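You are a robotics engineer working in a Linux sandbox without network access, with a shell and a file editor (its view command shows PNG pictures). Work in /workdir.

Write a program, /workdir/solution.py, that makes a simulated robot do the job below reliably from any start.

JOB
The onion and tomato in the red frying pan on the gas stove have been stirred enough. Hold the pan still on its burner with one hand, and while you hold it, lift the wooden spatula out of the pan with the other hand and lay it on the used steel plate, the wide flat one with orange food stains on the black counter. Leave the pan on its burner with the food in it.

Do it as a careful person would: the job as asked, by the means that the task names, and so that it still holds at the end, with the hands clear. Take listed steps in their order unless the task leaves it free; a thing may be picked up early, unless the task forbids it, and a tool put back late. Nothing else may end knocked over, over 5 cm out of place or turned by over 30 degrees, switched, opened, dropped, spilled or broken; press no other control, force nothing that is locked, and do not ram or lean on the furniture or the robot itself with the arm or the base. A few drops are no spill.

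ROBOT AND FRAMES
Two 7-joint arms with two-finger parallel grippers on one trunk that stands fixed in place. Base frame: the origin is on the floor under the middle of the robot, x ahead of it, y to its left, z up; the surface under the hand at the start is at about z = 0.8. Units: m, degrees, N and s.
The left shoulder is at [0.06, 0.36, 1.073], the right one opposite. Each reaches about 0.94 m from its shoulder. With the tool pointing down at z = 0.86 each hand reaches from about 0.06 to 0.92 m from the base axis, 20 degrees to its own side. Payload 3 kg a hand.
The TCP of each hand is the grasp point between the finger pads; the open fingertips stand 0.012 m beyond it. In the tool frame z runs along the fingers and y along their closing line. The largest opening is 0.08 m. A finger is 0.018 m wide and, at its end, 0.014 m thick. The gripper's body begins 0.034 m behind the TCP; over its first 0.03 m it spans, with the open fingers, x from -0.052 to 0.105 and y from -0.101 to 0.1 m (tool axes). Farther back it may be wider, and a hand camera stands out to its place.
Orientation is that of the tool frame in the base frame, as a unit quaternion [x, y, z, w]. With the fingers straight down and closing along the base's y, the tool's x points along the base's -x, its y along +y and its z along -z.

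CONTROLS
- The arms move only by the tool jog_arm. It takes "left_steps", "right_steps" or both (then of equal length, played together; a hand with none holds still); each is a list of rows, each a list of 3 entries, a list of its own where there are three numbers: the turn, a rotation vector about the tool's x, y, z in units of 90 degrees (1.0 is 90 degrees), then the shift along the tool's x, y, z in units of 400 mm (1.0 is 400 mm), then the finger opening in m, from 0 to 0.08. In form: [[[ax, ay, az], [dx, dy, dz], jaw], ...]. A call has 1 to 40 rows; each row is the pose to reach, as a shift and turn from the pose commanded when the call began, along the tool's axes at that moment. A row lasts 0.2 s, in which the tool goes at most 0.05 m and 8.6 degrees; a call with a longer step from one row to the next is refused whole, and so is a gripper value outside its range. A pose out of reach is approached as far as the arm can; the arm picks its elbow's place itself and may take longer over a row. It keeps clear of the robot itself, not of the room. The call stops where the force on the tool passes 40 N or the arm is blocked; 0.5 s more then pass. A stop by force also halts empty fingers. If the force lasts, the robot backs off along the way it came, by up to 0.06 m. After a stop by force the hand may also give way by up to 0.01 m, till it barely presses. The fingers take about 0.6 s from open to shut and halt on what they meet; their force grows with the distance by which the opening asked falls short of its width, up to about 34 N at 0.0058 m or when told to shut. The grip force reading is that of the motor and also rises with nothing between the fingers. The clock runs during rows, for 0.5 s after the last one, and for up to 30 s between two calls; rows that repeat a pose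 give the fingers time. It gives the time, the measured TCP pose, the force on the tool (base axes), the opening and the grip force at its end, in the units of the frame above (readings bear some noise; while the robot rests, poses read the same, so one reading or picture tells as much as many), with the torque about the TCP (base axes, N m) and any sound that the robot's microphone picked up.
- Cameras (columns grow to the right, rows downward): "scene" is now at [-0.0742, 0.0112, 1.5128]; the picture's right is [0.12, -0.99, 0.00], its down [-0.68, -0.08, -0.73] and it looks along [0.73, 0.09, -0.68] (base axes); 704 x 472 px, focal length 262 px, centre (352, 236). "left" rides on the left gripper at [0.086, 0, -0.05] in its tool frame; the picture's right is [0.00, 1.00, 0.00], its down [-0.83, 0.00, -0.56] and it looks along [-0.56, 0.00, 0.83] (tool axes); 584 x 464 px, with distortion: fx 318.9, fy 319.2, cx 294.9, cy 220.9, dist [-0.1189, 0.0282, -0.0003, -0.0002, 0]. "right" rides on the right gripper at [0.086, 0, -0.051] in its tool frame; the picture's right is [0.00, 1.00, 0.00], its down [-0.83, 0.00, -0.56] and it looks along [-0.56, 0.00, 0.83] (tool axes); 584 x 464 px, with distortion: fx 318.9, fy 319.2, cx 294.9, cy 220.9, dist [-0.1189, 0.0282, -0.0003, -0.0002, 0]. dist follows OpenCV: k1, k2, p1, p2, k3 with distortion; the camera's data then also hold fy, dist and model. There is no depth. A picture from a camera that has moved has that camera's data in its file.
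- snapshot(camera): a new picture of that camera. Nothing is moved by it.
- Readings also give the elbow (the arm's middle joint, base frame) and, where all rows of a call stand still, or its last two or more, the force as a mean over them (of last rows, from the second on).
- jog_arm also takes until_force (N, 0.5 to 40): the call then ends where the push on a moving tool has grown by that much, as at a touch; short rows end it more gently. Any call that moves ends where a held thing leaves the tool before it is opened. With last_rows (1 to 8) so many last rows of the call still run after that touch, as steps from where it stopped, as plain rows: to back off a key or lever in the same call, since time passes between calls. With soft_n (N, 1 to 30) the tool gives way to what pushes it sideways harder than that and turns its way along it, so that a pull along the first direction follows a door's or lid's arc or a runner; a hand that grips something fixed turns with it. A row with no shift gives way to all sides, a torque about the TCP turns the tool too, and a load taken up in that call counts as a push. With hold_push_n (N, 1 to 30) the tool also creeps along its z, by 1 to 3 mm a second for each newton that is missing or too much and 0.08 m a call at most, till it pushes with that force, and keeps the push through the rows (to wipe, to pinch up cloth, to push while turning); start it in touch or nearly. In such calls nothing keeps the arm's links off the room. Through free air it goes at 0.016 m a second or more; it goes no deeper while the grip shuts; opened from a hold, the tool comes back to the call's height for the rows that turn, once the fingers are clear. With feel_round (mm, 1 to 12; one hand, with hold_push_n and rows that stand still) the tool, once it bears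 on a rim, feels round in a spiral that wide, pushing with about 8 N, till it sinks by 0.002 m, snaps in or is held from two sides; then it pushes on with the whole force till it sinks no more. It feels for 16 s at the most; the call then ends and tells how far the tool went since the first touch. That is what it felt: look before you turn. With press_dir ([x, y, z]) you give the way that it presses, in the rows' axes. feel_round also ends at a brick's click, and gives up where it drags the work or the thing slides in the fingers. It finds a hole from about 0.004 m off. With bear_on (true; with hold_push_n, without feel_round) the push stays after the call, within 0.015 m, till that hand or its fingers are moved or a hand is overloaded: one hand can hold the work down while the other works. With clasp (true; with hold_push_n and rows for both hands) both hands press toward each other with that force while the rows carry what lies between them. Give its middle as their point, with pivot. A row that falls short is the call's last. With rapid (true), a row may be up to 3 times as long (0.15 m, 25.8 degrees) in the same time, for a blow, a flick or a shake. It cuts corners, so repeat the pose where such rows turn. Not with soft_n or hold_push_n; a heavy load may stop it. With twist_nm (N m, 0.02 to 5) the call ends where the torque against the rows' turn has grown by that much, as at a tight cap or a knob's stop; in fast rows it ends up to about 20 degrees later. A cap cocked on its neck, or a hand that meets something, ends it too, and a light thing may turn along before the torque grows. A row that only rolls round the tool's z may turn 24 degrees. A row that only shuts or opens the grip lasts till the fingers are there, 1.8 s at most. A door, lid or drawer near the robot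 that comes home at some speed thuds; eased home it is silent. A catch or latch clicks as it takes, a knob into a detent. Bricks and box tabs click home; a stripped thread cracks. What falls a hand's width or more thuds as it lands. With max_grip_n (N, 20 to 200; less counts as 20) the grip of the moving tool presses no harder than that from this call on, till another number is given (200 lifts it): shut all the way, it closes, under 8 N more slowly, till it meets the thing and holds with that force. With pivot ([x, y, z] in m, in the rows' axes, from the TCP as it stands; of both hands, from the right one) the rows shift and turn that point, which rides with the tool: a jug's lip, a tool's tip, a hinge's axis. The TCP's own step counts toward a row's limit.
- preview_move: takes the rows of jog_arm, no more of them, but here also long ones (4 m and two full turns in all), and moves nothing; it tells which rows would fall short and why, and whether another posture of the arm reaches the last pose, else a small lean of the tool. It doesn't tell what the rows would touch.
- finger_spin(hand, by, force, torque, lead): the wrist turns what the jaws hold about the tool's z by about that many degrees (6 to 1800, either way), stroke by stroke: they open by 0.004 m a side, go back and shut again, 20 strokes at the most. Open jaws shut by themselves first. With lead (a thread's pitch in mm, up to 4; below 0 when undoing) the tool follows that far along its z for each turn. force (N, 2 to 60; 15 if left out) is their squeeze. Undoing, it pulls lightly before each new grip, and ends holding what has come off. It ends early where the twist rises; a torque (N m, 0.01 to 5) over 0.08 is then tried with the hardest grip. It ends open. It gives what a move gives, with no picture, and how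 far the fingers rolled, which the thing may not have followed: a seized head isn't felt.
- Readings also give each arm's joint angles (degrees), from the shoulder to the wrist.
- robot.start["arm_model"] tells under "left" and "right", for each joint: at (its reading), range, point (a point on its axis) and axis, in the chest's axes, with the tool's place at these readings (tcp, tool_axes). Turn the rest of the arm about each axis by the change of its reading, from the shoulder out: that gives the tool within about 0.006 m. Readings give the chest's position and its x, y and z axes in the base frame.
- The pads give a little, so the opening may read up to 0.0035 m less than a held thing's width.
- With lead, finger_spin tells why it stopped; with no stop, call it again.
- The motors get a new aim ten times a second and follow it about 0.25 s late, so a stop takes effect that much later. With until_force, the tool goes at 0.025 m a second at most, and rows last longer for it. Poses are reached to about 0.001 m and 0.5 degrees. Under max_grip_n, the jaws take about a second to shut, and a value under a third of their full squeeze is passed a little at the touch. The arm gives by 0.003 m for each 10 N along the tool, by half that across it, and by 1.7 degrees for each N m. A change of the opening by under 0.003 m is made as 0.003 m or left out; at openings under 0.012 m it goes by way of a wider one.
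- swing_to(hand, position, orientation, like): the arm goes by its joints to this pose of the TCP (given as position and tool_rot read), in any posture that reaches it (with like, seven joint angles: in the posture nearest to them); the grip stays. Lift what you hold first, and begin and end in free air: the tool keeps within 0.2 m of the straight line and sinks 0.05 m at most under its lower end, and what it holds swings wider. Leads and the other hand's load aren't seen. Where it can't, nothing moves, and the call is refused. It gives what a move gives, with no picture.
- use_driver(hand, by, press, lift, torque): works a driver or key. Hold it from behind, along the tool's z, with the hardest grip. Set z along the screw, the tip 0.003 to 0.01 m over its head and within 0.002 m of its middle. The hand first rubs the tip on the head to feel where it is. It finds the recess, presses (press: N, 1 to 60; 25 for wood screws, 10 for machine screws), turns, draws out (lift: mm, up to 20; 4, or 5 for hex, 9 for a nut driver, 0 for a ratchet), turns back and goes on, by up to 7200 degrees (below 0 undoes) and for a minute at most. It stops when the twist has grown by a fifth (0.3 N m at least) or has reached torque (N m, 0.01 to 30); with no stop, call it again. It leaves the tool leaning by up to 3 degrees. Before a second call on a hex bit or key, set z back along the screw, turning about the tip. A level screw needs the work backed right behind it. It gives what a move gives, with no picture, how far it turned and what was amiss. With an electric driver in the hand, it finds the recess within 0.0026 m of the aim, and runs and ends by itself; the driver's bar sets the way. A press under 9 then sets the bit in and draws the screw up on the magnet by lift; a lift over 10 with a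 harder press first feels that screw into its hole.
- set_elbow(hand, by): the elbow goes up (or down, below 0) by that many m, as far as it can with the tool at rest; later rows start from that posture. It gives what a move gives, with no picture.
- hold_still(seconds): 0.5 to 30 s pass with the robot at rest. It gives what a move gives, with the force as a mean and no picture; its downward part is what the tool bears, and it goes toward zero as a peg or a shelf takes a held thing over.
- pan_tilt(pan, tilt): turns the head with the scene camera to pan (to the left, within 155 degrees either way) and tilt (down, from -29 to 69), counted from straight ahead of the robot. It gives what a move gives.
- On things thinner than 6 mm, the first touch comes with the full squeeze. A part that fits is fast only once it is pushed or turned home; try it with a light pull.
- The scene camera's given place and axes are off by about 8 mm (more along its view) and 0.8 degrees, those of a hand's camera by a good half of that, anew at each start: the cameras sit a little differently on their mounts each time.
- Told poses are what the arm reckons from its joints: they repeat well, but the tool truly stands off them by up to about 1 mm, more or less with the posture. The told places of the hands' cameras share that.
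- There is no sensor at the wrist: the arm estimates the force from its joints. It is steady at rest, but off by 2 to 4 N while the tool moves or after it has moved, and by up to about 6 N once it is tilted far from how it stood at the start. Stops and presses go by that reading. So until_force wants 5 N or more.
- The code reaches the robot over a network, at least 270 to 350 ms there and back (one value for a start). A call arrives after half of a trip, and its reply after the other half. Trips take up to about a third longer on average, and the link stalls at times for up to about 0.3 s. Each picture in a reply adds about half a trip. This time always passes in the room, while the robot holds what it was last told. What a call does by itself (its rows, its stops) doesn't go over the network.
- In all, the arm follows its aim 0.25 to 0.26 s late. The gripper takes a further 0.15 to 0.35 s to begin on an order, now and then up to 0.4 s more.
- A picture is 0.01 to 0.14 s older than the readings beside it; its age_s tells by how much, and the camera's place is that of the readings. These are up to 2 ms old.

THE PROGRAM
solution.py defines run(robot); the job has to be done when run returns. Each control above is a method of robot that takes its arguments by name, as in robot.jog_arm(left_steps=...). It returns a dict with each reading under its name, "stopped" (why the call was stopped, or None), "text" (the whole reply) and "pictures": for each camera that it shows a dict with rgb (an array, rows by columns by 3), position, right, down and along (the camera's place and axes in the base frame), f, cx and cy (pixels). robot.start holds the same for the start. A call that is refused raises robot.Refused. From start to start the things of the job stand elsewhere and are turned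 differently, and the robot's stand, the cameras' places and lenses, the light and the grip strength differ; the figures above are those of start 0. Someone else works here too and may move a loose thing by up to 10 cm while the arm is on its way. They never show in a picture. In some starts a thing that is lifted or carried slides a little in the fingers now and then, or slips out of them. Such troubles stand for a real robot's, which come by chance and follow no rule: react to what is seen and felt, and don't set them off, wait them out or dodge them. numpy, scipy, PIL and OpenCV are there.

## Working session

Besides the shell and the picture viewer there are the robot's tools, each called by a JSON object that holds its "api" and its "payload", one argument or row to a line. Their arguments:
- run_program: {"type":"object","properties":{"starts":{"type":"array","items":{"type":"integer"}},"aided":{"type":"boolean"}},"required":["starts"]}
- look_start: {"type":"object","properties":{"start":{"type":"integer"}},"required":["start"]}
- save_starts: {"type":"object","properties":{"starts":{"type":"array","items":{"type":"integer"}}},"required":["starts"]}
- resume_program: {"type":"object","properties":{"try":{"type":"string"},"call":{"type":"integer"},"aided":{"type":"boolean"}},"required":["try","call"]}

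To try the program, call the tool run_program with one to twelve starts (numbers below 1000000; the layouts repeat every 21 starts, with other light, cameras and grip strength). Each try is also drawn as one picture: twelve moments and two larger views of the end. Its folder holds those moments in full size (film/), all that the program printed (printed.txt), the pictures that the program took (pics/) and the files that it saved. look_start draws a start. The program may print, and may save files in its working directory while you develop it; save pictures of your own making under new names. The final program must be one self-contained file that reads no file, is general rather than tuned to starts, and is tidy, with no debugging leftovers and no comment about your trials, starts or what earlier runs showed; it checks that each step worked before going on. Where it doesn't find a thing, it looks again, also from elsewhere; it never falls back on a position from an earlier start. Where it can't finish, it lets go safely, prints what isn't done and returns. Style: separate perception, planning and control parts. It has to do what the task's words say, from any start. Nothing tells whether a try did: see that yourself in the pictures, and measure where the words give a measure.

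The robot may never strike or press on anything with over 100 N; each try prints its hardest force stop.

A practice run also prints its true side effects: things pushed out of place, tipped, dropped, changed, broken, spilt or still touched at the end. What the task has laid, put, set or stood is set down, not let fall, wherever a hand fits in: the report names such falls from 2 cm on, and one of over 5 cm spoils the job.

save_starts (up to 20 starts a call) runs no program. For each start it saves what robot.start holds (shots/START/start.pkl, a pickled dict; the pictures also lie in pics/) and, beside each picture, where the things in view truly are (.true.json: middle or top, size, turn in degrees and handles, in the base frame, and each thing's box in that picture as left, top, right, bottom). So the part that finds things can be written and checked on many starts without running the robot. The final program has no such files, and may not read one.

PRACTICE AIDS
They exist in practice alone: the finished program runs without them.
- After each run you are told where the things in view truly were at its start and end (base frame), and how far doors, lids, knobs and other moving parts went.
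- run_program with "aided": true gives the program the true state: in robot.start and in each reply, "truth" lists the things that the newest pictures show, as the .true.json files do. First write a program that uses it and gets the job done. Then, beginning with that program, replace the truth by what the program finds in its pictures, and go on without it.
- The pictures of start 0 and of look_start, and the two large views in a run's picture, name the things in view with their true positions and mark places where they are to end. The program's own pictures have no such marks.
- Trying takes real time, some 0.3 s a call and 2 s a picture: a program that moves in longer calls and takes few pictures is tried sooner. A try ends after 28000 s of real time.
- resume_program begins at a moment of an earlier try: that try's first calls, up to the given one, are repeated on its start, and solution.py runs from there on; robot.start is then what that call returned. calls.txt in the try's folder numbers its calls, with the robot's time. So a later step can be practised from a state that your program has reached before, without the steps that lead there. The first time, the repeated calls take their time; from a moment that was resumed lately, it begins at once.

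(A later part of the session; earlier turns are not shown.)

```bash
cd /workdir && wc -l src/*.py && cat src/a_base.py src/b_view.py
```

```text
   92 src/a_base.py
  153 src/b_view.py
  162 src/c_find.py
  237 src/d_plan.py
   82 src/e_control.py
  264 src/f_job.py
  990 total
"""Hold the frying pan by its handle and move the wooden spatula to the used plate.

Perception fits outline models of the things to the pictures, planning turns the
results into hand poses, control moves the arms, and the job checks every step.
The left hand holds the pan and the right hand carries the spatula.
Lengths are in metres, angles in degrees, places in the base frame.
"""
from collections import namedtuple

import cv2
import numpy as np
from scipy.spatial.transform import Rotation

UP = np.array([0.0, 0.0, 1.0])
COUNTER_Z = 0.8

# Sizes of the things; their places always come from the pictures.
PAN_RADIUS = 0.119
PAN_DEPTH = 0.047
PAN_HANDLE_REACH = 0.291
PLATE_RADIUS = 0.121
PLATE_RIM_Z = COUNTER_Z + 0.021
SPATULA_LENGTH = 0.262
SPATULA_THICKNESS = 0.008

# A bar's outline: half widths at distances from its free end, and half its thickness.
Shape = namedtuple("Shape", "stations half_widths half_thickness")
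PAN_HANDLE = Shape((0.008, 0.025, 0.07, 0.12), (0.0135, 0.0155, 0.0145, 0.0135), 0.010)
SPATULA = Shape((0.008, 0.05, 0.08, 0.13, 0.15, 0.19),
                (0.0099, 0.0099, 0.0094, 0.0095, 0.0109, 0.0166), SPATULA_THICKNESS / 2)

# A hand's TCP and the rotation of its tool frame.
Pose = namedtuple("Pose", "place turn")
# How a bar sits in the fingers: the TCP's distance from the bar's end, its height over
# the bar's axis, and the angle by which the bar dips when the fingers point down.
Hold = namedtuple("Hold", "station height lean")


class Failure(Exception):
    """A step of the job could not be done."""


def heading(yaw):
    """Level unit vector(s) in the direction yaw."""
    yaw = np.radians(yaw)
    return np.stack([np.cos(yaw), np.sin(yaw), np.zeros_like(yaw)], axis=-1)


def bearing(vector):
    return np.degrees(np.arctan2(vector[..., 1], vector[..., 0]))


def wrap(angle):
    return (angle + 180.0) % 360.0 - 180.0


def unit(vector):
    return vector / np.linalg.norm(vector, axis=-1, keepdims=True)


def dot(a, b):
    return np.sum(a * b, axis=-1, keepdims=True)


def level_distance(a, b):
    return np.linalg.norm(a[..., :2] - b[..., :2], axis=-1)


def ring(count):
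    return heading(np.arange(count) * 360.0 / count)


def bar_axes(yaw, dip):
    """Axes along, across and square to a bar that runs toward yaw and sinks by dip."""
    dip = np.radians(dip)[..., None]
    ahead = heading(yaw)
    return (ahead * np.cos(dip) - UP * np.sin(dip), heading(yaw + 90.0),
            ahead * np.sin(dip) + UP * np.cos(dip))


class Bar:
    """A handle or shaft: its free end, and the yaw and dip at which it runs on from there."""

    def __init__(self, params):
        self.params = np.array(params, float)
        self.end, self.yaw, self.dip = self.params[:3], wrap(self.params[3]), self.params[4]
        self.along, self.across, self.normal = bar_axes(self.yaw, self.dip)

    def at(self, distance):
        return self.end + np.multiply.outer(distance, self.along)


# ------------------------------------------------------------------ perception

class View:
    """One picture with its camera model and the feature images that the fits use."""

    def __init__(self, picture, mount_error=(0.0, 0.0, 0.0, 0.0)):
        """mount_error: the camera's shift along its own axes and its roll in degrees."""
        u, _, vt = np.linalg.svd(np.array([picture[k] for k in ("right", "down", "along")]).T)
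        told_axes = u @ vt
        self.origin = np.asarray(picture["position"]) + told_axes @ mount_error[:3]
        self.axes = told_axes @ Rotation.from_euler("z", mount_error[3], degrees=True).as_matrix()
        self.focal = np.array([picture["f"], picture.get("fy", picture["f"])], np.float32)
        self.centre = np.array([picture["cx"], picture["cy"]], np.float32)
        self.dist = np.asarray(picture.get("dist", np.zeros(5)), np.float32)

        colour = cv2.GaussianBlur(picture["rgb"].astype(np.float32), (0, 0), 0.8)
        colour *= 60.0 / np.percentile(colour.mean(axis=2), 30)
        log = np.log(colour + 10.0)
        red, blue = log[..., 0] - log[..., 1], log[..., 2] - log[..., 1]
        self.light = np.log(colour.mean(axis=2) + 10.0)
        self.redness = red - np.median(red)
        self.yellowness = np.median(blue) - blue
        bright = ramp(self.light, 4.6, 4.9)
        self.food = bright * ramp(self.redness, 0.15, 0.25) * ramp(self.yellowness, 1.1, 0.8)
        self.stain = bright * ramp(self.redness, 0.06, 0.1) * ramp(self.yellowness, 0.06, 0.12)
        self.steel = ramp(self.light, 4.3, 4.7) * ramp(np.hypot(self.redness, self.yellowness), 0.25, 0.15)
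        self.wood = (ramp(self.redness, 0.05, 0.12) * ramp(self.redness, 0.30, 0.21)
                     * ramp(self.yellowness, 0.02, 0.09) * ramp(self.yellowness, 0.34, 0.24)
                     * ramp(self.light, 3.85, 4.2) * ramp(self.light, 5.15, 4.85))
        self.layers = np.dstack([self.light, self.redness, self.yellowness, self.wood]).astype(np.float32)

    def pixels(self, local):
        """Pixels of points given in the camera's axes; far outside where they are not in view."""
        depth = np.maximum(local[..., 2], 1e-4)
        x, y = local[..., 0] / depth, local[..., 1] / depth
        r2 = np.minimum(x * x + y * y, 4.0)
        k1, k2, p1, p2, k3 = self.dist
        radial = 1 + r2 * (k1 + r2 * (k2 + r2 * k3))
        bent = np.stack([x * radial + 2 * p1 * x * y + p2 * (r2 + 2 * x * x),
                         y * radial + 2 * p2 * x * y + p1 * (r2 + 2 * y * y)], axis=-1)
        bent[r2 >= 4.0] = 9.0
        return (bent * self.focal + self.centre).astype(np.float32)

    def project(self, points):
        return self.pixels((points - self.origin).astype(np.float32) @ self.axes.astype(np.float32))

    def rays(self, pixels):
        matrix = np.array([[self.focal[0], 0, self.centre[0]], [0, self.focal[1], self.centre[1]], [0, 0, 1]])
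        flat = cv2.undistortPoints(np.asarray(pixels, float).reshape(-1, 1, 2), matrix, self.dist)[:, 0]
        return np.c_[flat, np.ones(len(flat))] @ self.axes.T

    def on_level(self, pixels, height):
        """Where the pixels' rays come down to the given height(s)."""
        rays = self.rays(pixels)
        return self.origin + rays * ((height - self.origin[2]) / np.minimum(rays[:, 2], -1e-3))[:, None]

    def pixel_size(self, points):
        return np.linalg.norm(points - self.origin, axis=-1, keepdims=True) / self.focal[0]

    def sample(self, image, points):
        return read_pixels(image, self.project(points))

    def share(self, image, points):
        """The mean of a feature image over each row of points."""
        return np.nan_to_num(self.sample(image, points)).mean(axis=1)

    def across_edge(self, points, outward, gap):
        """The layers just inside and just outside an outline, at least 1.5 pixels off it."""
        step = outward * np.maximum(gap, 1.5 * self.pixel_size(points))
        return self.sample(self.layers, points - step), self.sample(self.layers, points + step)


def ramp(values, zero, one):
    return np.clip((values - zero) / (one - zero), 0.0, 1.0)


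def read_pixels(image, pixels):
    """Interpolated image values, NaN outside the picture."""
    rows = pixels.reshape(pixels.shape[0], -1, 2)
    values = cv2.remap(image, rows, None, cv2.INTER_LINEAR,
                       borderMode=cv2.BORDER_CONSTANT, borderValue=(np.nan,) * 4)
    return values.reshape(pixels.shape[:-1] + image.shape[2:])


def votes(contrast, scale):
    """Contrasts as bounded votes, so that no single strong edge rules a fit."""
    return np.nan_to_num(contrast / (np.abs(contrast) + scale))


def climb(score, guess, spread, rounds=14, crowd=160):
    """Cross-entropy search for the parameters with the highest score near a guess."""
    rng = np.random.default_rng(0)
    best = mean = np.array(guess, float)
    cover = np.diag(np.square(spread))
    for _ in range(rounds):
        tries = mean + rng.standard_normal((crowd, len(mean))) @ np.linalg.cholesky(cover).T
        tries[0], tries[1] = best, mean
        scores = score(tries)
        elite = tries[np.argsort(-scores)[:crowd // 8]]
        cover = 0.25 * cover + 0.75 * (elite - mean).T @ (elite - mean) / len(elite)
        best, mean = elite[0], elite.mean(axis=0)
    return best, float(scores.max())


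def coarse_to_fine(coarse, fine, guesses, spread):
    """Climbs a blunt score from every guess, and a sharp one from the best results."""
    rough = sorted((climb(coarse, guess, spread, rounds=10) for guess in guesses), key=lambda fit: -fit[1])
    return [climb(fine, guess, 0.6 * np.array(spread)) for guess, _ in rough[:4]]


def best_apart(candidates, scores, gaps, count):
    """The best candidates that differ from each other by more than gaps in some parameter."""
    chosen = []
    scores = np.array(scores, float)
    while len(chosen) < count and len(scores) and np.isfinite(scores.max()):
        chosen.append(candidates[np.argmax(scores)])
        scores[np.all(np.abs(candidates - chosen[-1]) <= gaps, axis=1)] = -np.inf
    return chosen


def in_chunks(score, candidates, size=4000):
    return np.concatenate([score(candidates[k:k + size]) for k in range(0, len(candidates), size)])


def best_fit(fits, least_match):
    """The parameters of the best of some (parameters, match) pairs, or None if it is too weak."""
    params, match = max(fits, key=lambda fit: fit[1], default=(None, least_match))
    return params if match > least_match else None


def calibrate_hand_camera(picture, pose, opening):
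    """The camera's mount error, from the borders between the dark pads and the light fingers, or None."""
    view = View(picture)
    border = np.vstack([np.linspace([0.0085, 0, 0.0105], [0.0085, 0, -0.004], 14),
                        np.linspace([0.0075, 0, -0.0045], [-0.0085, 0, -0.0045], 14)])

    def match(errors, gap):
        contrast = 0.0
        roll = Rotation.from_euler("z", errors[:, 3:], degrees=True).as_matrix()
        for sign in (1, -1):
            across = np.array([0, opening / 2 + 0.0097 + sign * gap, 0])
            points = pose.place + pose.turn.apply(np.vstack([border + across, border - across]))
            local = ((points - view.origin) @ view.axes - errors[:, None, :3]) @ roll
            contrast = contrast + sign * read_pixels(view.light, view.pixels(local))
        return votes(contrast, 0.4).mean(axis=1)

    side, depth = np.arange(-0.012, 0.0121, 0.001), np.arange(-0.02, 0.0201, 0.002)
    grid = np.stack(np.meshgrid(side, side, depth, [0.0]), axis=-1).reshape(-1, 4)
    fits = [climb(lambda errors: match(errors, 0.0006), guess, [0.001, 0.001, 0.002, 0.4])
            for guess in best_apart(grid, match(grid, 0.0015), 0.003, 3)]
    return best_fit(fits, 0.5)
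```

```bash
cd /workdir && cat src/c_find.py
```

```text
def disc(radius):
    return np.vstack([ring(6) * 0.3, ring(12) * 0.65, ring(18)]) * radius


def level_grid(x_range, y_range, step, heights):
    axes = [np.arange(low, high + step / 2, step) for low, high in (x_range, y_range)]
    return np.stack(np.meshgrid(*axes, heights), axis=-1).reshape(-1, 3)


def plate_match(view, centres, gap=0.0, count=72):
    """How well a steel disc of the plate's size stands out from the dark counter."""
    inside, outside = view.across_edge(centres[:, None] + PLATE_RADIUS * ring(count), ring(count), gap)
    steel = view.share(view.steel, centres[:, None] + disc(0.1))
    return votes(inside[..., 0] - outside[..., 0], 0.3).mean(axis=1) * ramp(steel, 0.1, 0.4)


def find_plate(view, near=None):
    """The middle of the plate's rim, or None. Away from a known place it must show its stains."""
    def match(tries):
        return plate_match(view, tries) - ((tries[:, 2] - PLATE_RIM_Z) / 0.03) ** 2

    if near is None:
        grid = level_grid((0.1, 0.95), (-0.7, 0.7), 0.01, [PLATE_RIM_Z])
    else:
        grid = level_grid((-0.16, 0.16), (-0.16, 0.16), 0.008, [0.0]) + near
    fits = [climb(match, guess, [0.005, 0.005, 0.002], rounds=10)
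            for guess in best_apart(grid, plate_match(view, grid, 0.012, 36), 0.04, 3)]
    if near is not None:
        return best_fit(fits, 0.3)
    return best_fit([fit for fit in fits if view.share(view.stain, fit[0] + disc(0.07)[None]) > 0.02], 0.42)


def pan_match(view, centres, gap=0.0, count=72):
    """How well a rim of the pan's size, dark within and light or red without, rings the food."""
    inside, outside = view.across_edge(centres[:, None] + PAN_RADIUS * ring(count), ring(count), gap)
    change = outside - inside
    rim = np.maximum(votes(change[..., 0], 0.3), votes(change[..., 1], 0.15)).mean(axis=1)
    food = view.share(view.food, centres[:, None] + disc(0.05) - 0.5 * PAN_DEPTH * UP)
    return rim * ramp(food, 0.0, 0.25)


def find_pan(views, near=None):
    """The middle of the rim of the pan with the food in it, or None."""
    def match(tries, gap=0.0, count=72):
        return np.mean([pan_match(view, tries, gap, count) for view in views], axis=0)

    if near is None:
        grid = level_grid((0.35, 1.1), (-0.6, 0.6), 0.015, COUNTER_Z + np.arange(0.05, 0.28, 0.02))
    else:
        grid = level_grid((-0.15, 0.15), (-0.15, 0.15), 0.01, np.arange(-0.06, 0.061, 0.015)) + near
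    guesses = best_apart(grid, in_chunks(lambda part: match(part, 0.012, 24), grid), 0.02, 8)
    fits = coarse_to_fine(lambda tries: match(tries, 0.005, 48), match, guesses, [0.013] * 3)
    return best_fit(fits, 0.35 if near is None else 0.25)


def bar_outline(view, params, shape, count):
    """Points on the silhouettes of bars, with their outward directions: both sides, then the end."""
    along, across, normal = (axis[:, None] for axis in bar_axes(params[:, 3], params[:, 4]))
    end = params[:, None, :3]
    sight = unit(end - view.origin)
    side = unit(np.cross(along, sight))
    stations = np.linspace(shape.stations[0], shape.stations[-1], count)[:, None]
    width = np.interp(stations, shape.stations, shape.half_widths) * np.abs(dot(side, across))
    height = shape.half_thickness * np.abs(dot(side, normal))
    half = (width ** 1.6 + height ** 1.6) ** (1 / 1.6)
    middle = end + stations * along

    back = unit(np.cross(side, sight))
    back = -back * np.sign(dot(back, along))
    bulge = shape.half_thickness * (1.0 - np.abs(dot(back, along)))
    cap = end + bulge * back + np.linspace(-0.45, 0.45, count // 2)[:, None] * half[:, :1] * side
    points = np.concatenate([middle + half * side, middle - half * side, cap], axis=1)
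    outward = np.concatenate([np.broadcast_to(side, middle.shape), np.broadcast_to(-side, middle.shape),
                              np.broadcast_to(back, cap.shape)], axis=1)
    return points, outward


def handle_match(view, params, gap=0.0):
    """How well a black bar stands out."""
    inside, outside = view.across_edge(*bar_outline(view, params, PAN_HANDLE, 30), gap)
    black = np.nan_to_num(ramp(inside[..., 0], 5.2, 4.4))
    return (black * votes(outside[..., 0] - inside[..., 0], 0.25)).mean(axis=1)


def handles_of(pan, yaws):
    """Parameters of handles that run toward the pan's middle in the directions yaws."""
    return np.c_[pan - PAN_HANDLE_REACH * heading(yaws) + 0.01 * UP, yaws, np.full(len(yaws), 5.0)]


def find_handle(views, pan):
    """The pan's handle as a Bar that every view shows, or None."""
    def match(tries):
        loose = (tries - handles_of(pan, tries[:, 3]))[:, [0, 1, 2, 4]] / [0.03, 0.03, 0.04, 20.0]
        return np.mean([handle_match(view, tries) for view in views], axis=0) - np.sum(loose ** 2, axis=1)

    sweep = handles_of(pan, np.arange(-180.0, 180.0, 0.5))
    rough = sum(handle_match(view, sweep, 0.005) for view in views)
    params = best_fit([climb(match, guess, [0.003, 0.003, 0.004, 0.7, 1.5], rounds=18)
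                       for guess in best_apart(sweep, rough, 3.0, 2)], 0.2)
    if params is None or min(handle_match(view, params[None])[0] for view in views) < 0.22:
        return None
    return Bar(params)


def spatula_match(view, params, gap=0.0, count=30):
    """How well a wooden shaft with a free end stands out."""
    inside, outside = view.across_edge(*bar_outline(view, params, SPATULA, count), gap)
    change = np.linalg.norm((outside - inside)[..., :3] * np.float32([1, 3, 3]), axis=-1)
    return 0.5 * np.nan_to_num(inside[..., 3] * (1.0 + votes(change, 0.3)) - outside[..., 3]).mean(axis=1)


def spatula_guesses(view, count=12000):
    """Spatula poses through pairs of pixels that are joined by a strip of wood."""
    rng = np.random.default_rng(1)
    wood = cv2.blur(view.wood, (5, 5))
    spots = np.argwhere(wood > 0.7)[:, ::-1].astype(np.float32)
    if len(spots) == 0:
        return np.zeros((0, 5))
    first, second = (spots[rng.integers(len(spots), size=30000)] for _ in range(2))
    strip = first[:, None] + np.linspace(0, 1, 12, dtype=np.float32)[:, None] * (second - first)[:, None]
    joined = (read_pixels(wood, strip).min(axis=1) > 0.4) & (np.linalg.norm(second - first, axis=1) > 25)
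    if not joined.any():
        return np.zeros((0, 5))
    picks = rng.choice(np.flatnonzero(joined), 4 * count)
    heights = COUNTER_Z + np.maximum(rng.uniform(-0.03, 0.27, len(picks)), SPATULA_THICKNESS / 2)
    upper = view.on_level(first[picks], heights)
    run_length = np.linalg.norm(view.on_level(second[picks], heights) - upper, axis=1)
    fall = run_length * rng.uniform(-0.2, 0.7, len(picks))
    lower = view.on_level(second[picks], np.maximum(heights - fall, COUNTER_Z))
    span = np.linalg.norm(lower - upper, axis=1)
    along = unit(lower - upper)
    beyond = rng.uniform(0, 1, len(picks)) * (SPATULA.stations[-1] - span)
    params = np.c_[upper - beyond[:, None] * along, bearing(along), np.degrees(np.arcsin(-along[:, 2]))]
    return params[(span > 0.04) & (beyond > 0) & (np.abs(params[:, 4]) < 45) & (params[:, 0] > 0.05)][:count]


def find_spatula(views, near=None):
    """The spatula as a Bar from its handle's end that the last view shows, or None."""
    def match(tries, gap=0.0, count=30):
        lowest = tries[:, 2] - SPATULA_LENGTH * np.maximum(np.sin(np.radians(tries[:, 4])), 0.0)
        sunk = np.maximum(COUNTER_Z - lowest, 0.0) / 0.04
        return np.mean([spatula_match(view, tries, gap, count) for view in views], axis=0) - sunk ** 2

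    def refine(guesses):
        fits = coarse_to_fine(lambda tries: match(tries, 0.004, 16), match, guesses, [0.008, 0.008, 0.008, 3, 4])
        return best_fit([fit for fit in fits if spatula_match(views[-1], fit[0][None]) > 0.3], 0.35)

    params = None if near is None else refine([near.params])
    if params is None:
        guesses = np.vstack([spatula_guesses(view) for view in views])
        if len(guesses):
            scores = in_chunks(lambda part: match(part, 0.006, 10), guesses)
            params = refine(best_apart(guesses, scores, [0.03, 0.03, 0.02, 15, 10], 8))
    return None if params is None else Bar(params)


def lies_on_plate(spatula, plate):
    """Whether the spatula's middle and blade are well within the plate's rim."""
    points = spatula.at(SPATULA_LENGTH * np.array([0.5, 0.8]))
    return bool(np.all(level_distance(points, plate) < 0.8 * PLATE_RADIUS) and points[0, 2] < plate[2] + 0.04)
```

```bash
cd /workdir && cat src/d_plan.py
```

```text
# -------------------------------------------------------------------- planning

FINGERTIP = 0.012
WIDE_OPEN = 0.08
SPATULA_OPENING = 0.055
TRAVEL_STEP = 0.04
TURN_STEP = 7.5
CARRY_Z = COUNTER_Z + 0.135
LOOK_Z = COUNTER_Z + 0.37
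FREE_YAW = 65.0
WRIST_RANGE = 160.0
AMPLE_GAP = 0.025
LEAST_GAP = 0.003

# Room to leave for the stove, measured from the middle of the pan's rim: its body with the
# low things on it, the burner's knob, and whatever stands on the next burner to the side.
STOVE_FRONT = 0.165
STOVE_TOP = -0.045
KNOB_BALL = np.array([-0.168, -0.01, -0.125, 0.024])
NEXT_BURNER_SIDE = 0.255
NEXT_BURNER_FRONT = 0.185
NEXT_BURNER_TOP = 0.1

# Gripper body, camera and wrist as balls (x, y, z, radius) in the tool frame.
HAND_BALLS = np.array([(0.0, y, -0.072, 0.038) for y in (-0.065, -0.03, 0.0, 0.03, 0.065)]
                      + [(0.085, 0.0, -0.055, 0.024), (0.0, 0.0, -0.14, 0.048),
                         (0.0, 0.0, -0.2, 0.055), (0.0, 0.0, -0.27, 0.065)])


def hand_turn(yaw, pitch=0.0):
    """Fingers down and closing across yaw, the camera behind them; pitch swings them ahead."""
    return Rotation.from_euler("ZY", [yaw, 180.0 - pitch], degrees=True)


def hand_yaw(pose):
    return wrap(bearing(pose.turn.apply([0.0, 1.0, 0.0])) - 90.0)


def shifted(pose, shift):
    return Pose(pose.place + shift, pose.turn)


def backed_off(pose, distance):
    return shifted(pose, pose.turn.apply([0.0, 0.0, -distance]))


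def pose_at(bar, hold):
    """The hand's pose when it has the bar in this hold."""
    return Pose(bar.at(hold.station) + hold.height * bar.normal, hand_turn(bar.yaw, hold.lean - bar.dip))


def spatula_hold(spatula, station, lean):
    """A hold with the shaft deep in the pads, or as deep as the counter lets the fingertips go."""
    lowest = COUNTER_Z + FINGERTIP + 0.001 + 0.008 * abs(np.sin(np.radians(lean - spatula.dip)))
    return Hold(station, max(0.0, lowest - spatula.at(station)[2]), lean)


def steps_along(start, path, step):
    """Poses from start through the path that are close enough together for one row each."""
    poses = []
    for goal in path:
        shift, turn = goal.place - start.place, (goal.turn * start.turn.inv()).as_rotvec()
        count = int(max(np.linalg.norm(shift) / step, np.degrees(np.linalg.norm(turn)) / TURN_STEP)) + 1
        poses += [Pose(start.place + part * shift, Rotation.from_rotvec(part * turn) * start.turn)
                  for part in np.arange(1, count + 1) / count]
        start = goal
    return poses


def balls(centres, radius):
    return np.c_[centres, np.broadcast_to(radius, len(centres))]


def in_base(pose, local_balls):
    return balls(pose.place + pose.turn.apply(local_balls[:, :3]), local_balls[:, 3])


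def finger_balls(opening):
    return balls([(0.0, side * (opening / 2 + 0.007), z) for side in (-1, 1) for z in (0.002, -0.02)], 0.011)


def held_balls(hold):
    """The held spatula in the tool frame."""
    stations = np.linspace(0.01, SPATULA_LENGTH - 0.01, 10)
    along, _, normal = (axis * [-1, 1, -1] for axis in bar_axes(0.0, hold.lean))
    return balls(np.outer(stations - hold.station, along) - hold.height * normal, 0.012)


def free_pose(pan, height=LOOK_Z, turn=None):
    """A pose over the open counter to the right front of the pan, away from the left hand."""
    return Pose(np.r_[pan[:2] + [-0.38, -0.27], height], hand_turn(FREE_YAW) if turn is None else turn)


def pan_overview(pan):
    return Pose(pan + [-0.17, 0.07, 0.23], hand_turn(0.0))


def handle_side_view(handle):
    return Pose(handle.at(0.055) + 0.07 * handle.across + 0.14 * UP, hand_turn(handle.yaw))


def handle_close_view(handle):
    return Pose(handle.at(0.035) + 0.085 * UP, hand_turn(handle.yaw))


def handle_grip(handle):
    """Near the handle's end and leaning back from the pan, which leaves room for the other hand."""
    return pose_at(handle, Hold(0.031, 0.001, handle.dip + 30.0))


def lookouts(pan):
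    """Poses from which the right hand's camera sees the pan, the stove and the counter before them."""
    return [Pose(np.r_[pan[:2] + offset, LOOK_Z], hand_turn(yaw, pitch))
            for offset, yaw, pitch in (([-0.17, -0.16], 45.0, 0.0), ([-0.36, -0.25], 65.0, 0.0),
                                       ([-0.42, -0.42], 65.0, -10.0), ([-0.48, -0.15], 10.0, 0.0))]


def lying_pose(plate, yaw, hold):
    """The hand's pose for a spatula with its blade in the plate and its handle on the rim.

    The hand leans no further than its camera allows; the blade then lands first and swivels.
    """
    end = np.r_[(plate - 0.17 * heading(yaw))[:2], PLATE_RIM_Z + 0.0085]
    return pose_at(Bar(np.r_[end, yaw, 3.5]), hold._replace(lean=min(hold.lean, 28.0)))


def hovering(pose):
    return Pose(np.r_[pose.place[:2], CARRY_Z], pose.turn)


def laid_view(pose, hold):
    """A pose that looks down on the spatula that was let go at this pose."""
    yaw = hand_yaw(pose)
    return Pose(pose.place + 0.16 * UP + (0.05 - hold.station) * heading(yaw), hand_turn(yaw))


class Room:
    """Plans for the right hand while the left one holds the pan."""

    def __init__(self, pan, handle, left_hand, left_elbow):
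        self.pan = pan
        wrist = backed_off(left_hand, 0.24).place
        self.obstacles = np.vstack([balls(pan + PAN_RADIUS * ring(60), 0.003), KNOB_BALL + np.r_[pan, 0.0],
                                    balls(handle.at(np.linspace(0.01, 0.17, 12)), 0.014),
                                    in_base(left_hand, np.vstack([HAND_BALLS, finger_balls(0.03)])),
                                    balls(np.linspace(wrist, left_elbow, 8), 0.06)])

    def gap_to_obstacles(self, moving):
        apart = np.linalg.norm(moving[:, None, :3] - self.obstacles[:, :3], axis=2)
        return (apart - moving[:, 3:] - self.obstacles[:, 3]).min()

    def gap_to_furniture(self, moving):
        x, y, z = (moving[:, :3] - self.pan).T
        stove = np.maximum(-STOVE_FRONT - x, z - STOVE_TOP)
        beside = np.max([-NEXT_BURNER_FRONT - x, z - NEXT_BURNER_TOP, NEXT_BURNER_SIDE - np.abs(y)], axis=0)
        return (np.min([stove, beside, moving[:, 2] - COUNTER_Z], axis=0) - moving[:, 3]).min()

    def gap(self, start, path, hold=None):
        """The least room that the hand has along a path, with the spatula if a hold is given."""
        poses = [start] + steps_along(start, path, 0.02)
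        if any(abs(wrap(hand_yaw(pose) - FREE_YAW)) > WRIST_RANGE for pose in poses[1:]):
            return -1.0
        local = HAND_BALLS if hold is None else np.vstack([HAND_BALLS, held_balls(hold)])
        body = np.vstack([in_base(pose, local) for pose in poses])
        fingers = np.vstack([in_base(pose, finger_balls(SPATULA_OPENING)) for pose in poses])
        return min(self.gap_to_furniture(body), self.gap_to_obstacles(np.vstack([body, fingers])))

    def roomiest(self, start, paths, hold=None):
        """The first path with ample room, or else with about the most; Failure if none is free."""
        gaps = [self.gap(start, path, hold) for path in paths]
        if max(gaps) < min(0.0, self.gap(start, [], hold)) - 0.005:
            raise Failure("there is no free way for the right hand")
        return next(path for path, gap in zip(paths, gaps) if gap >= min(max(gaps) - 0.004, AMPLE_GAP))

    def route(self, start, goal, hold=None):
        """A path to the goal: straight, by way of the open counter, or over the top."""
        def raised(pose):
            return Pose(np.r_[pose.place[:2], max(pose.place[2], LOOK_Z)], pose.turn)

        def free(pose, turn):
            return free_pose(self.pan, pose.place[2], turn)

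        top = free_pose(self.pan)
        return self.roomiest(start, [[goal],
                                     [free(start, goal.turn), goal],
                                     [free(start, goal.turn), free(goal, goal.turn), goal],
                                     [raised(start), raised(goal), goal],
                                     [raised(start), top, raised(goal), goal],
                                     [raised(start), top, free(goal, goal.turn), goal],
                                     [free(start, start.turn), top, raised(goal), goal],
                                     [free(start, start.turn), top, free(goal, goal.turn), goal]], hold)

    def holds(self, spatula):
        """The ways to take the spatula that leave room for the hand, the most upright first.

        The stations keep the fingers off the plate's rim when it is laid down.
        """
        for station in (0.03, 0.018, 0.095, 0.12):
            for pitch in (0.0, 4.0, 8.0, 12.0, -8.0, 18.0, -16.0, 24.0, 30.0):
                hold = spatula_hold(spatula, station, spatula.dip + pitch)
                grip = pose_at(spatula, hold)
                if -20.0 < hold.lean < 48.0 and self.gap(shifted(grip, 0.06 * UP), [grip]) > LEAST_GAP:
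                    yield hold

    def side_view(self, spatula):
        """A pose above and beside the spatula's handle, for a look that gives depth."""
        above = Pose(spatula.end + 0.14 * UP, hand_turn(spatula.yaw))
        sides = [shifted(above, side * spatula.across) for side in (-0.08, 0.08, -0.04, 0.04, 0.0)]
        sides += [free_pose(self.pan, above.place[2], above.turn), free_pose(self.pan, LOOK_Z, above.turn)]
        return max(sides, key=lambda pose: min(self.gap(pose, []), AMPLE_GAP))

    def lift(self, spatula, hold):
        """The path up from the grip. A blade in the pan is tipped over it, so that no food rides along."""
        grip = pose_at(spatula, hold)
        neck, tip = spatula.at(SPATULA_LENGTH * np.array([0.75, 1.0]))
        if level_distance(neck, self.pan) > PAN_RADIUS:
            return [shifted(grip, 0.12 * UP)]
        inward = 0.35 * (self.pan - neck) * [1, 1, 0]
        ahead = np.clip(0.7 * PAN_RADIUS - level_distance(tip, self.pan), 0.0, 0.012) * heading(spatula.yaw)
        clear = max(self.pan[2] + 0.035 - tip[2], 0.06)
        loose, out = shifted(grip, 0.35 * clear * UP + ahead), shifted(grip, clear * UP + inward)
        tipped = [Pose(grip.place + 0.6 * clear * UP + inward,
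                       Rotation.from_rotvec(roll * spatula.along, degrees=True) * grip.turn)
                  for roll in (50.0, -50.0, 35.0, -35.0, 0.0)]
        paths = ([loose, pose, out] for pose in tipped)
        return next((path for path in paths if self.gap(grip, path) > LEAST_GAP), [loose, out])

    def lying_poses(self, plate, hold):
        """Poses to lay the spatula on the plate, those with ample room first."""
        def gap(pose):
            return min(self.gap(hovering(pose), [], hold),
                       self.gap(hovering(pose), [pose]) + AMPLE_GAP / 2, AMPLE_GAP)

        poses = [lying_pose(plate, yaw, hold) for yaw in (60.0, 75.0, 90.0, 105.0, 45.0, 120.0, 30.0, 135.0, 15.0)]
        return sorted((pose for pose in poses if gap(pose) > AMPLE_GAP / 2), key=lambda pose: -round(gap(pose), 3))
```

```bash
cd /workdir && cat src/e_control.py src/f_job.py
```

```text
# --------------------------------------------------------------------- control

class Rig:
    """The robot's arms and cameras, with the newest readings."""

    MAX_ROWS = 40
    TOUCH_FORCE = 7.0

    def __init__(self, robot):
        self.robot = robot
        self.state = robot.start
        self.jaws = {"left": WIDE_OPEN, "right": WIDE_OPEN}
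        self.mount_errors = {}
        for hand in self.jaws:
            self.calibrate(hand, robot.start["pictures"][hand])

    def pose(self, hand):
        return Pose(np.array(self.state[hand + "_position"]), Rotation.from_quat(self.state[hand + "_tool_rot"]))

    def opening(self, hand):
        return self.state[hand + "_opening"]

    def elbow(self, hand):
        return np.array(self.state[hand + "_elbow"])

    def calibrate(self, hand, picture):
        error = calibrate_hand_camera(picture, self.pose(hand), self.opening(hand))
        if error is not None:
            self.mount_errors[hand] = error

    def look(self, camera):
        picture = self.robot.snapshot(camera=camera)["pictures"][camera]
        if camera in self.jaws and camera not in self.mount_errors and self.jaws[camera] > 0:
            self.calibrate(camera, picture)
        return View(picture, self.mount_errors.get(camera, np.zeros(4)))

    def turn_head(self, pan, tilt):
        self.state = self.robot.pan_tilt(pan=pan, tilt=tilt)

    def rows(self, hand, poses):
        """The arguments that send a hand through the poses."""
        start = self.pose(hand)
        to_tool = start.turn.inv()
        return {hand + "_steps": [[((to_tool * pose.turn).as_rotvec(degrees=True) / 90.0).tolist(),
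                                   (to_tool.apply(pose.place - start.place) / 0.4).tolist(),
                                   self.jaws[hand]] for pose in poses]}

    def reaches(self, hand, path):
        try:
            return "fall short" not in self.robot.preview_move(**self.rows(hand, path))["text"]
        except self.robot.Refused:
            return False

    def jog(self, hand, poses, **options):
        """Plays the poses and tells why the hand was stopped, if it was."""
        self.state = self.robot.jog_arm(**self.rows(hand, poses), **options)
        return self.state["stopped"]

    def move(self, hand, path, step=TRAVEL_STEP, tolerance=0.03):
        """Moves through free air, or raises Failure."""
        poses = steps_along(self.pose(hand), path, step)
        for first in range(0, len(poses), self.MAX_ROWS):
            part = poses[first:first + self.MAX_ROWS]
            stopped = self.jog(hand, part)
            if stopped:
                raise Failure(stopped)
            if np.linalg.norm(self.pose(hand).place - part[-1].place) > tolerance:
                raise Failure(f"the {hand} hand fell short of its aim")

    def feel_to(self, hand, goal):
        """Moves slowly until the goal or a touch, and eases off a touch. Returns the way left to go."""
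        if self.jog(hand, steps_along(self.pose(hand), [goal], 0.005), until_force=self.TOUCH_FORCE):
            self.jog(hand, [shifted(self.pose(hand), 0.001 * UP)])
        return np.linalg.norm(self.pose(hand).place - goal.place)

    def set_jaws(self, hand, opening):
        """Opens or shuts the fingers and returns where they came to rest."""
        self.jaws[hand] = opening
        self.jog(hand, [self.pose(hand)] * 3)
        return self.opening(hand)


# --------------------------------------------------------------------- the job

class Job:
    """The steps of the job, each checked by picture or by feel and tried again if it failed."""

    TRIES = 4
    ROUNDS = 7
    HEAD_SWEEP = ((0.0, 50.0), (-30.0, 45.0), (30.0, 45.0), (0.0, 30.0))

    def __init__(self, robot):
        self.rig = Rig(robot)
        first_view = View(robot.start["pictures"]["scene"])
        self.pan = find_pan([first_view])
        self.plate = find_plate(first_view)
        self.room = None
        self.spatula = None
        self.hold = None
        self.taken_from = None
        self.to_do = ["hold the pan", "lay the spatula on the plate", "take the hands away"]

    def do(self):
        if self.plate is None:
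            self.plate = self.look_around(find_plate, "plate")
        self.retry(self.hold_pan, self.TRIES)
        self.retry(self.move_spatula, self.ROUNDS)
        self.retry(self.withdraw, 2)

    def retry(self, step, tries):
        """Repeats the next step until it has worked."""
        for tries_left in reversed(range(tries)):
            try:
                step()
                self.to_do.pop(0)
                return
            except Failure as trouble:
                if tries_left == 0:
                    raise
                print(f"Trying again to {self.to_do[0]}: {trouble}")

    def look_around(self, find, name):
        """Looks for a thing with all the cameras, and then with the head turned."""
        for camera, head in [("scene", None), ("right", None), ("left", None)] + [
                ("scene", head) for head in self.HEAD_SWEEP]:
            if head:
                self.rig.turn_head(*head)
            found = find(self.rig.look(camera))
            if found is not None:
                return found
        raise Failure(f"the {name} was not found")

    def hold_pan(self):
        rig = self.rig
        self.release_pan()
        rough, self.pan = self.pan, None
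        if rough is None:
            rough = self.look_around(lambda view: find_pan([view]), "pan")
        rig.move("right", [free_pose(rough)], tolerance=0.1)
        rig.move("left", [pan_overview(rough)], tolerance=0.1)
        views = [rig.look("left")]
        pan, handle = self.measure_pan(views, rough)
        rig.move("left", [handle_side_view(handle)])
        views.append(rig.look("left"))
        pan, handle = self.measure_pan(views, pan)
        rig.move("left", [handle_close_view(handle)])
        handle = find_handle(views + [rig.look("left")], pan)
        if handle is None:
            raise Failure("the pan's handle is no longer where it was")

        grip = handle_grip(handle)
        rig.move("left", [shifted(grip, 0.06 * UP), shifted(grip, 0.025 * UP)], step=0.015, tolerance=0.005)
        if rig.feel_to("left", grip) > 0.006:
            rig.move("left", [shifted(grip, 0.1 * UP)])
            raise Failure("the fingers met something on their way to the pan's handle")
        rig.set_jaws("left", 0.0)
        self.pan = pan
        self.check_pan_held()
        self.room = Room(pan, handle, rig.pose("left"), rig.elbow("left"))
        self.spatula = find_spatula(views[::-1])

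    @staticmethod
    def measure_pan(views, near):
        pan = find_pan(views, near)
        handle = None if pan is None else find_handle(views, pan)
        if handle is None:
            raise Failure("the pan and its handle were not seen from close by")
        return pan, handle

    def check_pan_held(self):
        if not 0.02 < self.rig.opening("left") < 0.04:
            raise Failure("the pan's handle is not in the fingers")

    def release_pan(self):
        rig = self.rig
        if rig.jaws["left"] == 0.0:
            if rig.set_jaws("left", WIDE_OPEN) < 0.06:
                raise Failure("the left hand did not open")
            clear = backed_off(rig.pose("left"), 0.07)
            rig.move("left", [clear, Pose(clear.place + 0.09 * UP, hand_turn(hand_yaw(clear)))], step=0.025)

    def move_spatula(self):
        self.check_pan_held()
        if not self.holds_spatula():
            self.let_go_of_spatula()
            self.pick_up_spatula()
        self.lay_spatula()
        self.check_spatula_laid()

    def holds_spatula(self):
        return self.hold is not None and 0.005 < self.rig.opening("right") < 0.03

    def go(self, goal, **options):
        """Takes the right hand and its load to a pose by a free way."""
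        self.rig.move("right", self.room.route(self.rig.pose("right"), goal, self.hold), **options)

    def can_go(self, goal, onward):
        """Whether there is a free way to the goal, and it and the poses after it are in reach."""
        try:
            return self.rig.reaches("right", self.room.route(self.rig.pose("right"), goal, self.hold) + onward)
        except Failure:
            return False

    def let_go_of_spatula(self):
        self.hold = None
        if self.rig.jaws["right"] == 0.0:
            if self.rig.set_jaws("right", SPATULA_OPENING) < 0.04:
                raise Failure("the right hand did not open")
            self.rig.move("right", [shifted(self.rig.pose("right"), 0.05 * UP)], step=0.025)

    def search_spatula(self):
        """The spatula, roughly, and the view that showed it."""
        for lookout in lookouts(self.pan):
            self.go(lookout, tolerance=0.15)
            view = self.rig.look("right")
            spatula = find_spatula([view])
            if spatula is not None:
                return spatula, [view]
        raise Failure("the spatula was not found")

    def choose_hold(self, spatula):
        for hold in self.room.holds(spatula):
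            grip = pose_at(spatula, hold)
            if self.can_go(shifted(grip, 0.06 * UP), [grip, self.room.lift(spatula, hold)[-1]]):
                return hold
        raise Failure("the spatula lies where the hand cannot take it")

    def measure_spatula(self, views, near):
        """Adds a look from where the hand is to the views, and fits the spatula to them all."""
        views.append(self.rig.look("right"))
        spatula = find_spatula(views, near)
        if spatula is None:
            raise Failure("the spatula is no longer where it was")
        return spatula

    def pick_up_spatula(self):
        spatula, self.spatula = self.spatula, None
        spatula, views = self.search_spatula() if spatula is None else (spatula, [])
        self.rig.jaws["right"] = WIDE_OPEN
        self.go(self.room.side_view(spatula), tolerance=0.1)
        spatula = self.measure_spatula(views, spatula)
        for _ in range(self.TRIES):
            hold = self.choose_hold(spatula)
            self.go(shifted(pose_at(spatula, hold), 0.06 * UP))
            before, spatula = spatula, self.measure_spatula(views, spatula)
            if np.linalg.norm(spatula.end - before.end) < 0.018:
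                break
        else:
            raise Failure("the views of the spatula do not agree")
        self.grip_spatula(spatula, spatula_hold(spatula, hold.station, hold.lean + spatula.dip - before.dip))
        self.rig.move("right", self.room.lift(spatula, self.hold), step=0.012)

    def grip_spatula(self, spatula, hold):
        rig = self.rig
        grip = pose_at(spatula, hold)
        rig.jaws["right"] = SPATULA_OPENING
        rig.move("right", [shifted(grip, 0.03 * UP)], step=0.012, tolerance=0.006)
        if rig.feel_to("right", grip) > 0.013:
            rig.move("right", [shifted(grip, 0.06 * UP)])
            raise Failure("the fingers met something on their way to the spatula")
        rig.set_jaws("right", 0.0)
        self.taken_from = rig.pose("right")
        self.hold = hold._replace(height=(self.taken_from.place - spatula.end) @ spatula.normal)
        if not self.holds_spatula():
            raise Failure("the spatula is not in the fingers")

    def choose_lying_pose(self):
        for pose in self.room.lying_poses(self.plate, self.hold):
            if self.can_go(hovering(pose), [pose]):
                return pose
        raise Failure("the hand cannot reach the plate")

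    def approach_plate(self):
        """Brings the spatula to just above the plate, following it if it was moved; returns where to lay it."""
        rig = self.rig
        for _ in range(self.TRIES):
            expected, pose = self.plate, self.choose_lying_pose()
            self.go(hovering(pose), step=0.03)
            seen = find_plate(rig.look("right"), expected)
            self.plate = self.look_around(find_plate, "plate") if seen is None else seen
            if level_distance(self.plate, expected) > 0.035:
                continue
            pose = shifted(pose, (self.plate - expected) * [1, 1, 0])
            rig.move("right", [shifted(pose, 0.03 * UP)], step=0.02, tolerance=0.01)
            seen = find_plate(rig.look("right"), self.plate)
            if seen is None or level_distance(seen, self.plate) < 0.015:
                return pose
            self.plate = seen
            rig.move("right", [hovering(pose)], step=0.02)
        raise Failure("the plate does not stay in one place")

    def lay_spatula(self):
        rig = self.rig
        pose = self.approach_plate()
        if rig.feel_to("right", pose) > 0.015:
            rig.move("right", [hovering(pose)], step=0.02)
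            raise Failure("the hand met something above the plate")
        if not self.holds_spatula():
            raise Failure("the spatula slipped out of the fingers")
        above = laid_view(pose, self.hold)
        self.let_go_of_spatula()
        rig.move("right", self.room.roomiest(rig.pose("right"), [[above], [hovering(pose)]]))

    def check_spatula_laid(self):
        """Looks from where the hand is, and from elsewhere if that does not show both things."""
        for lookout in [None] + lookouts(self.pan)[1:]:
            if lookout is not None:
                self.go(lookout, tolerance=0.15)
            view = self.rig.look("right")
            plate, spatula = find_plate(view, self.plate), find_spatula([view])
            if plate is not None and spatula is not None:
                self.plate = plate
                if lies_on_plate(spatula, plate):
                    return
                self.spatula = spatula
                break
        raise Failure("the spatula was not seen on the plate")

    def withdraw(self):
        self.go(free_pose(self.pan), tolerance=0.15)
        self.release_pan()
        pan = find_pan([self.rig.look("left")], self.pan)
        if pan is None:
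            pan = self.look_around(lambda view: find_pan([view], self.pan), "pan")
        if level_distance(pan, self.pan) > 0.05:
            raise Failure("the pan was not seen on its burner")

    def put_back_spatula(self):
        if self.holds_spatula():
            self.go(shifted(self.taken_from, 0.08 * UP))
            self.rig.feel_to("right", self.taken_from)
        self.let_go_of_spatula()


def run(robot):
    job = Job(robot)
    try:
        job.do()
        print("The spatula lies on the plate and the pan stands on its burner.")
    except (Failure, robot.Refused) as trouble:
        for let_go in (job.put_back_spatula, job.release_pan):
            try:
                let_go()
            except (Failure, robot.Refused) as further:
                print(f"Could not let go: {further}")
        print(f"Not done: {', '.join(job.to_do)} ({trouble}).")
```

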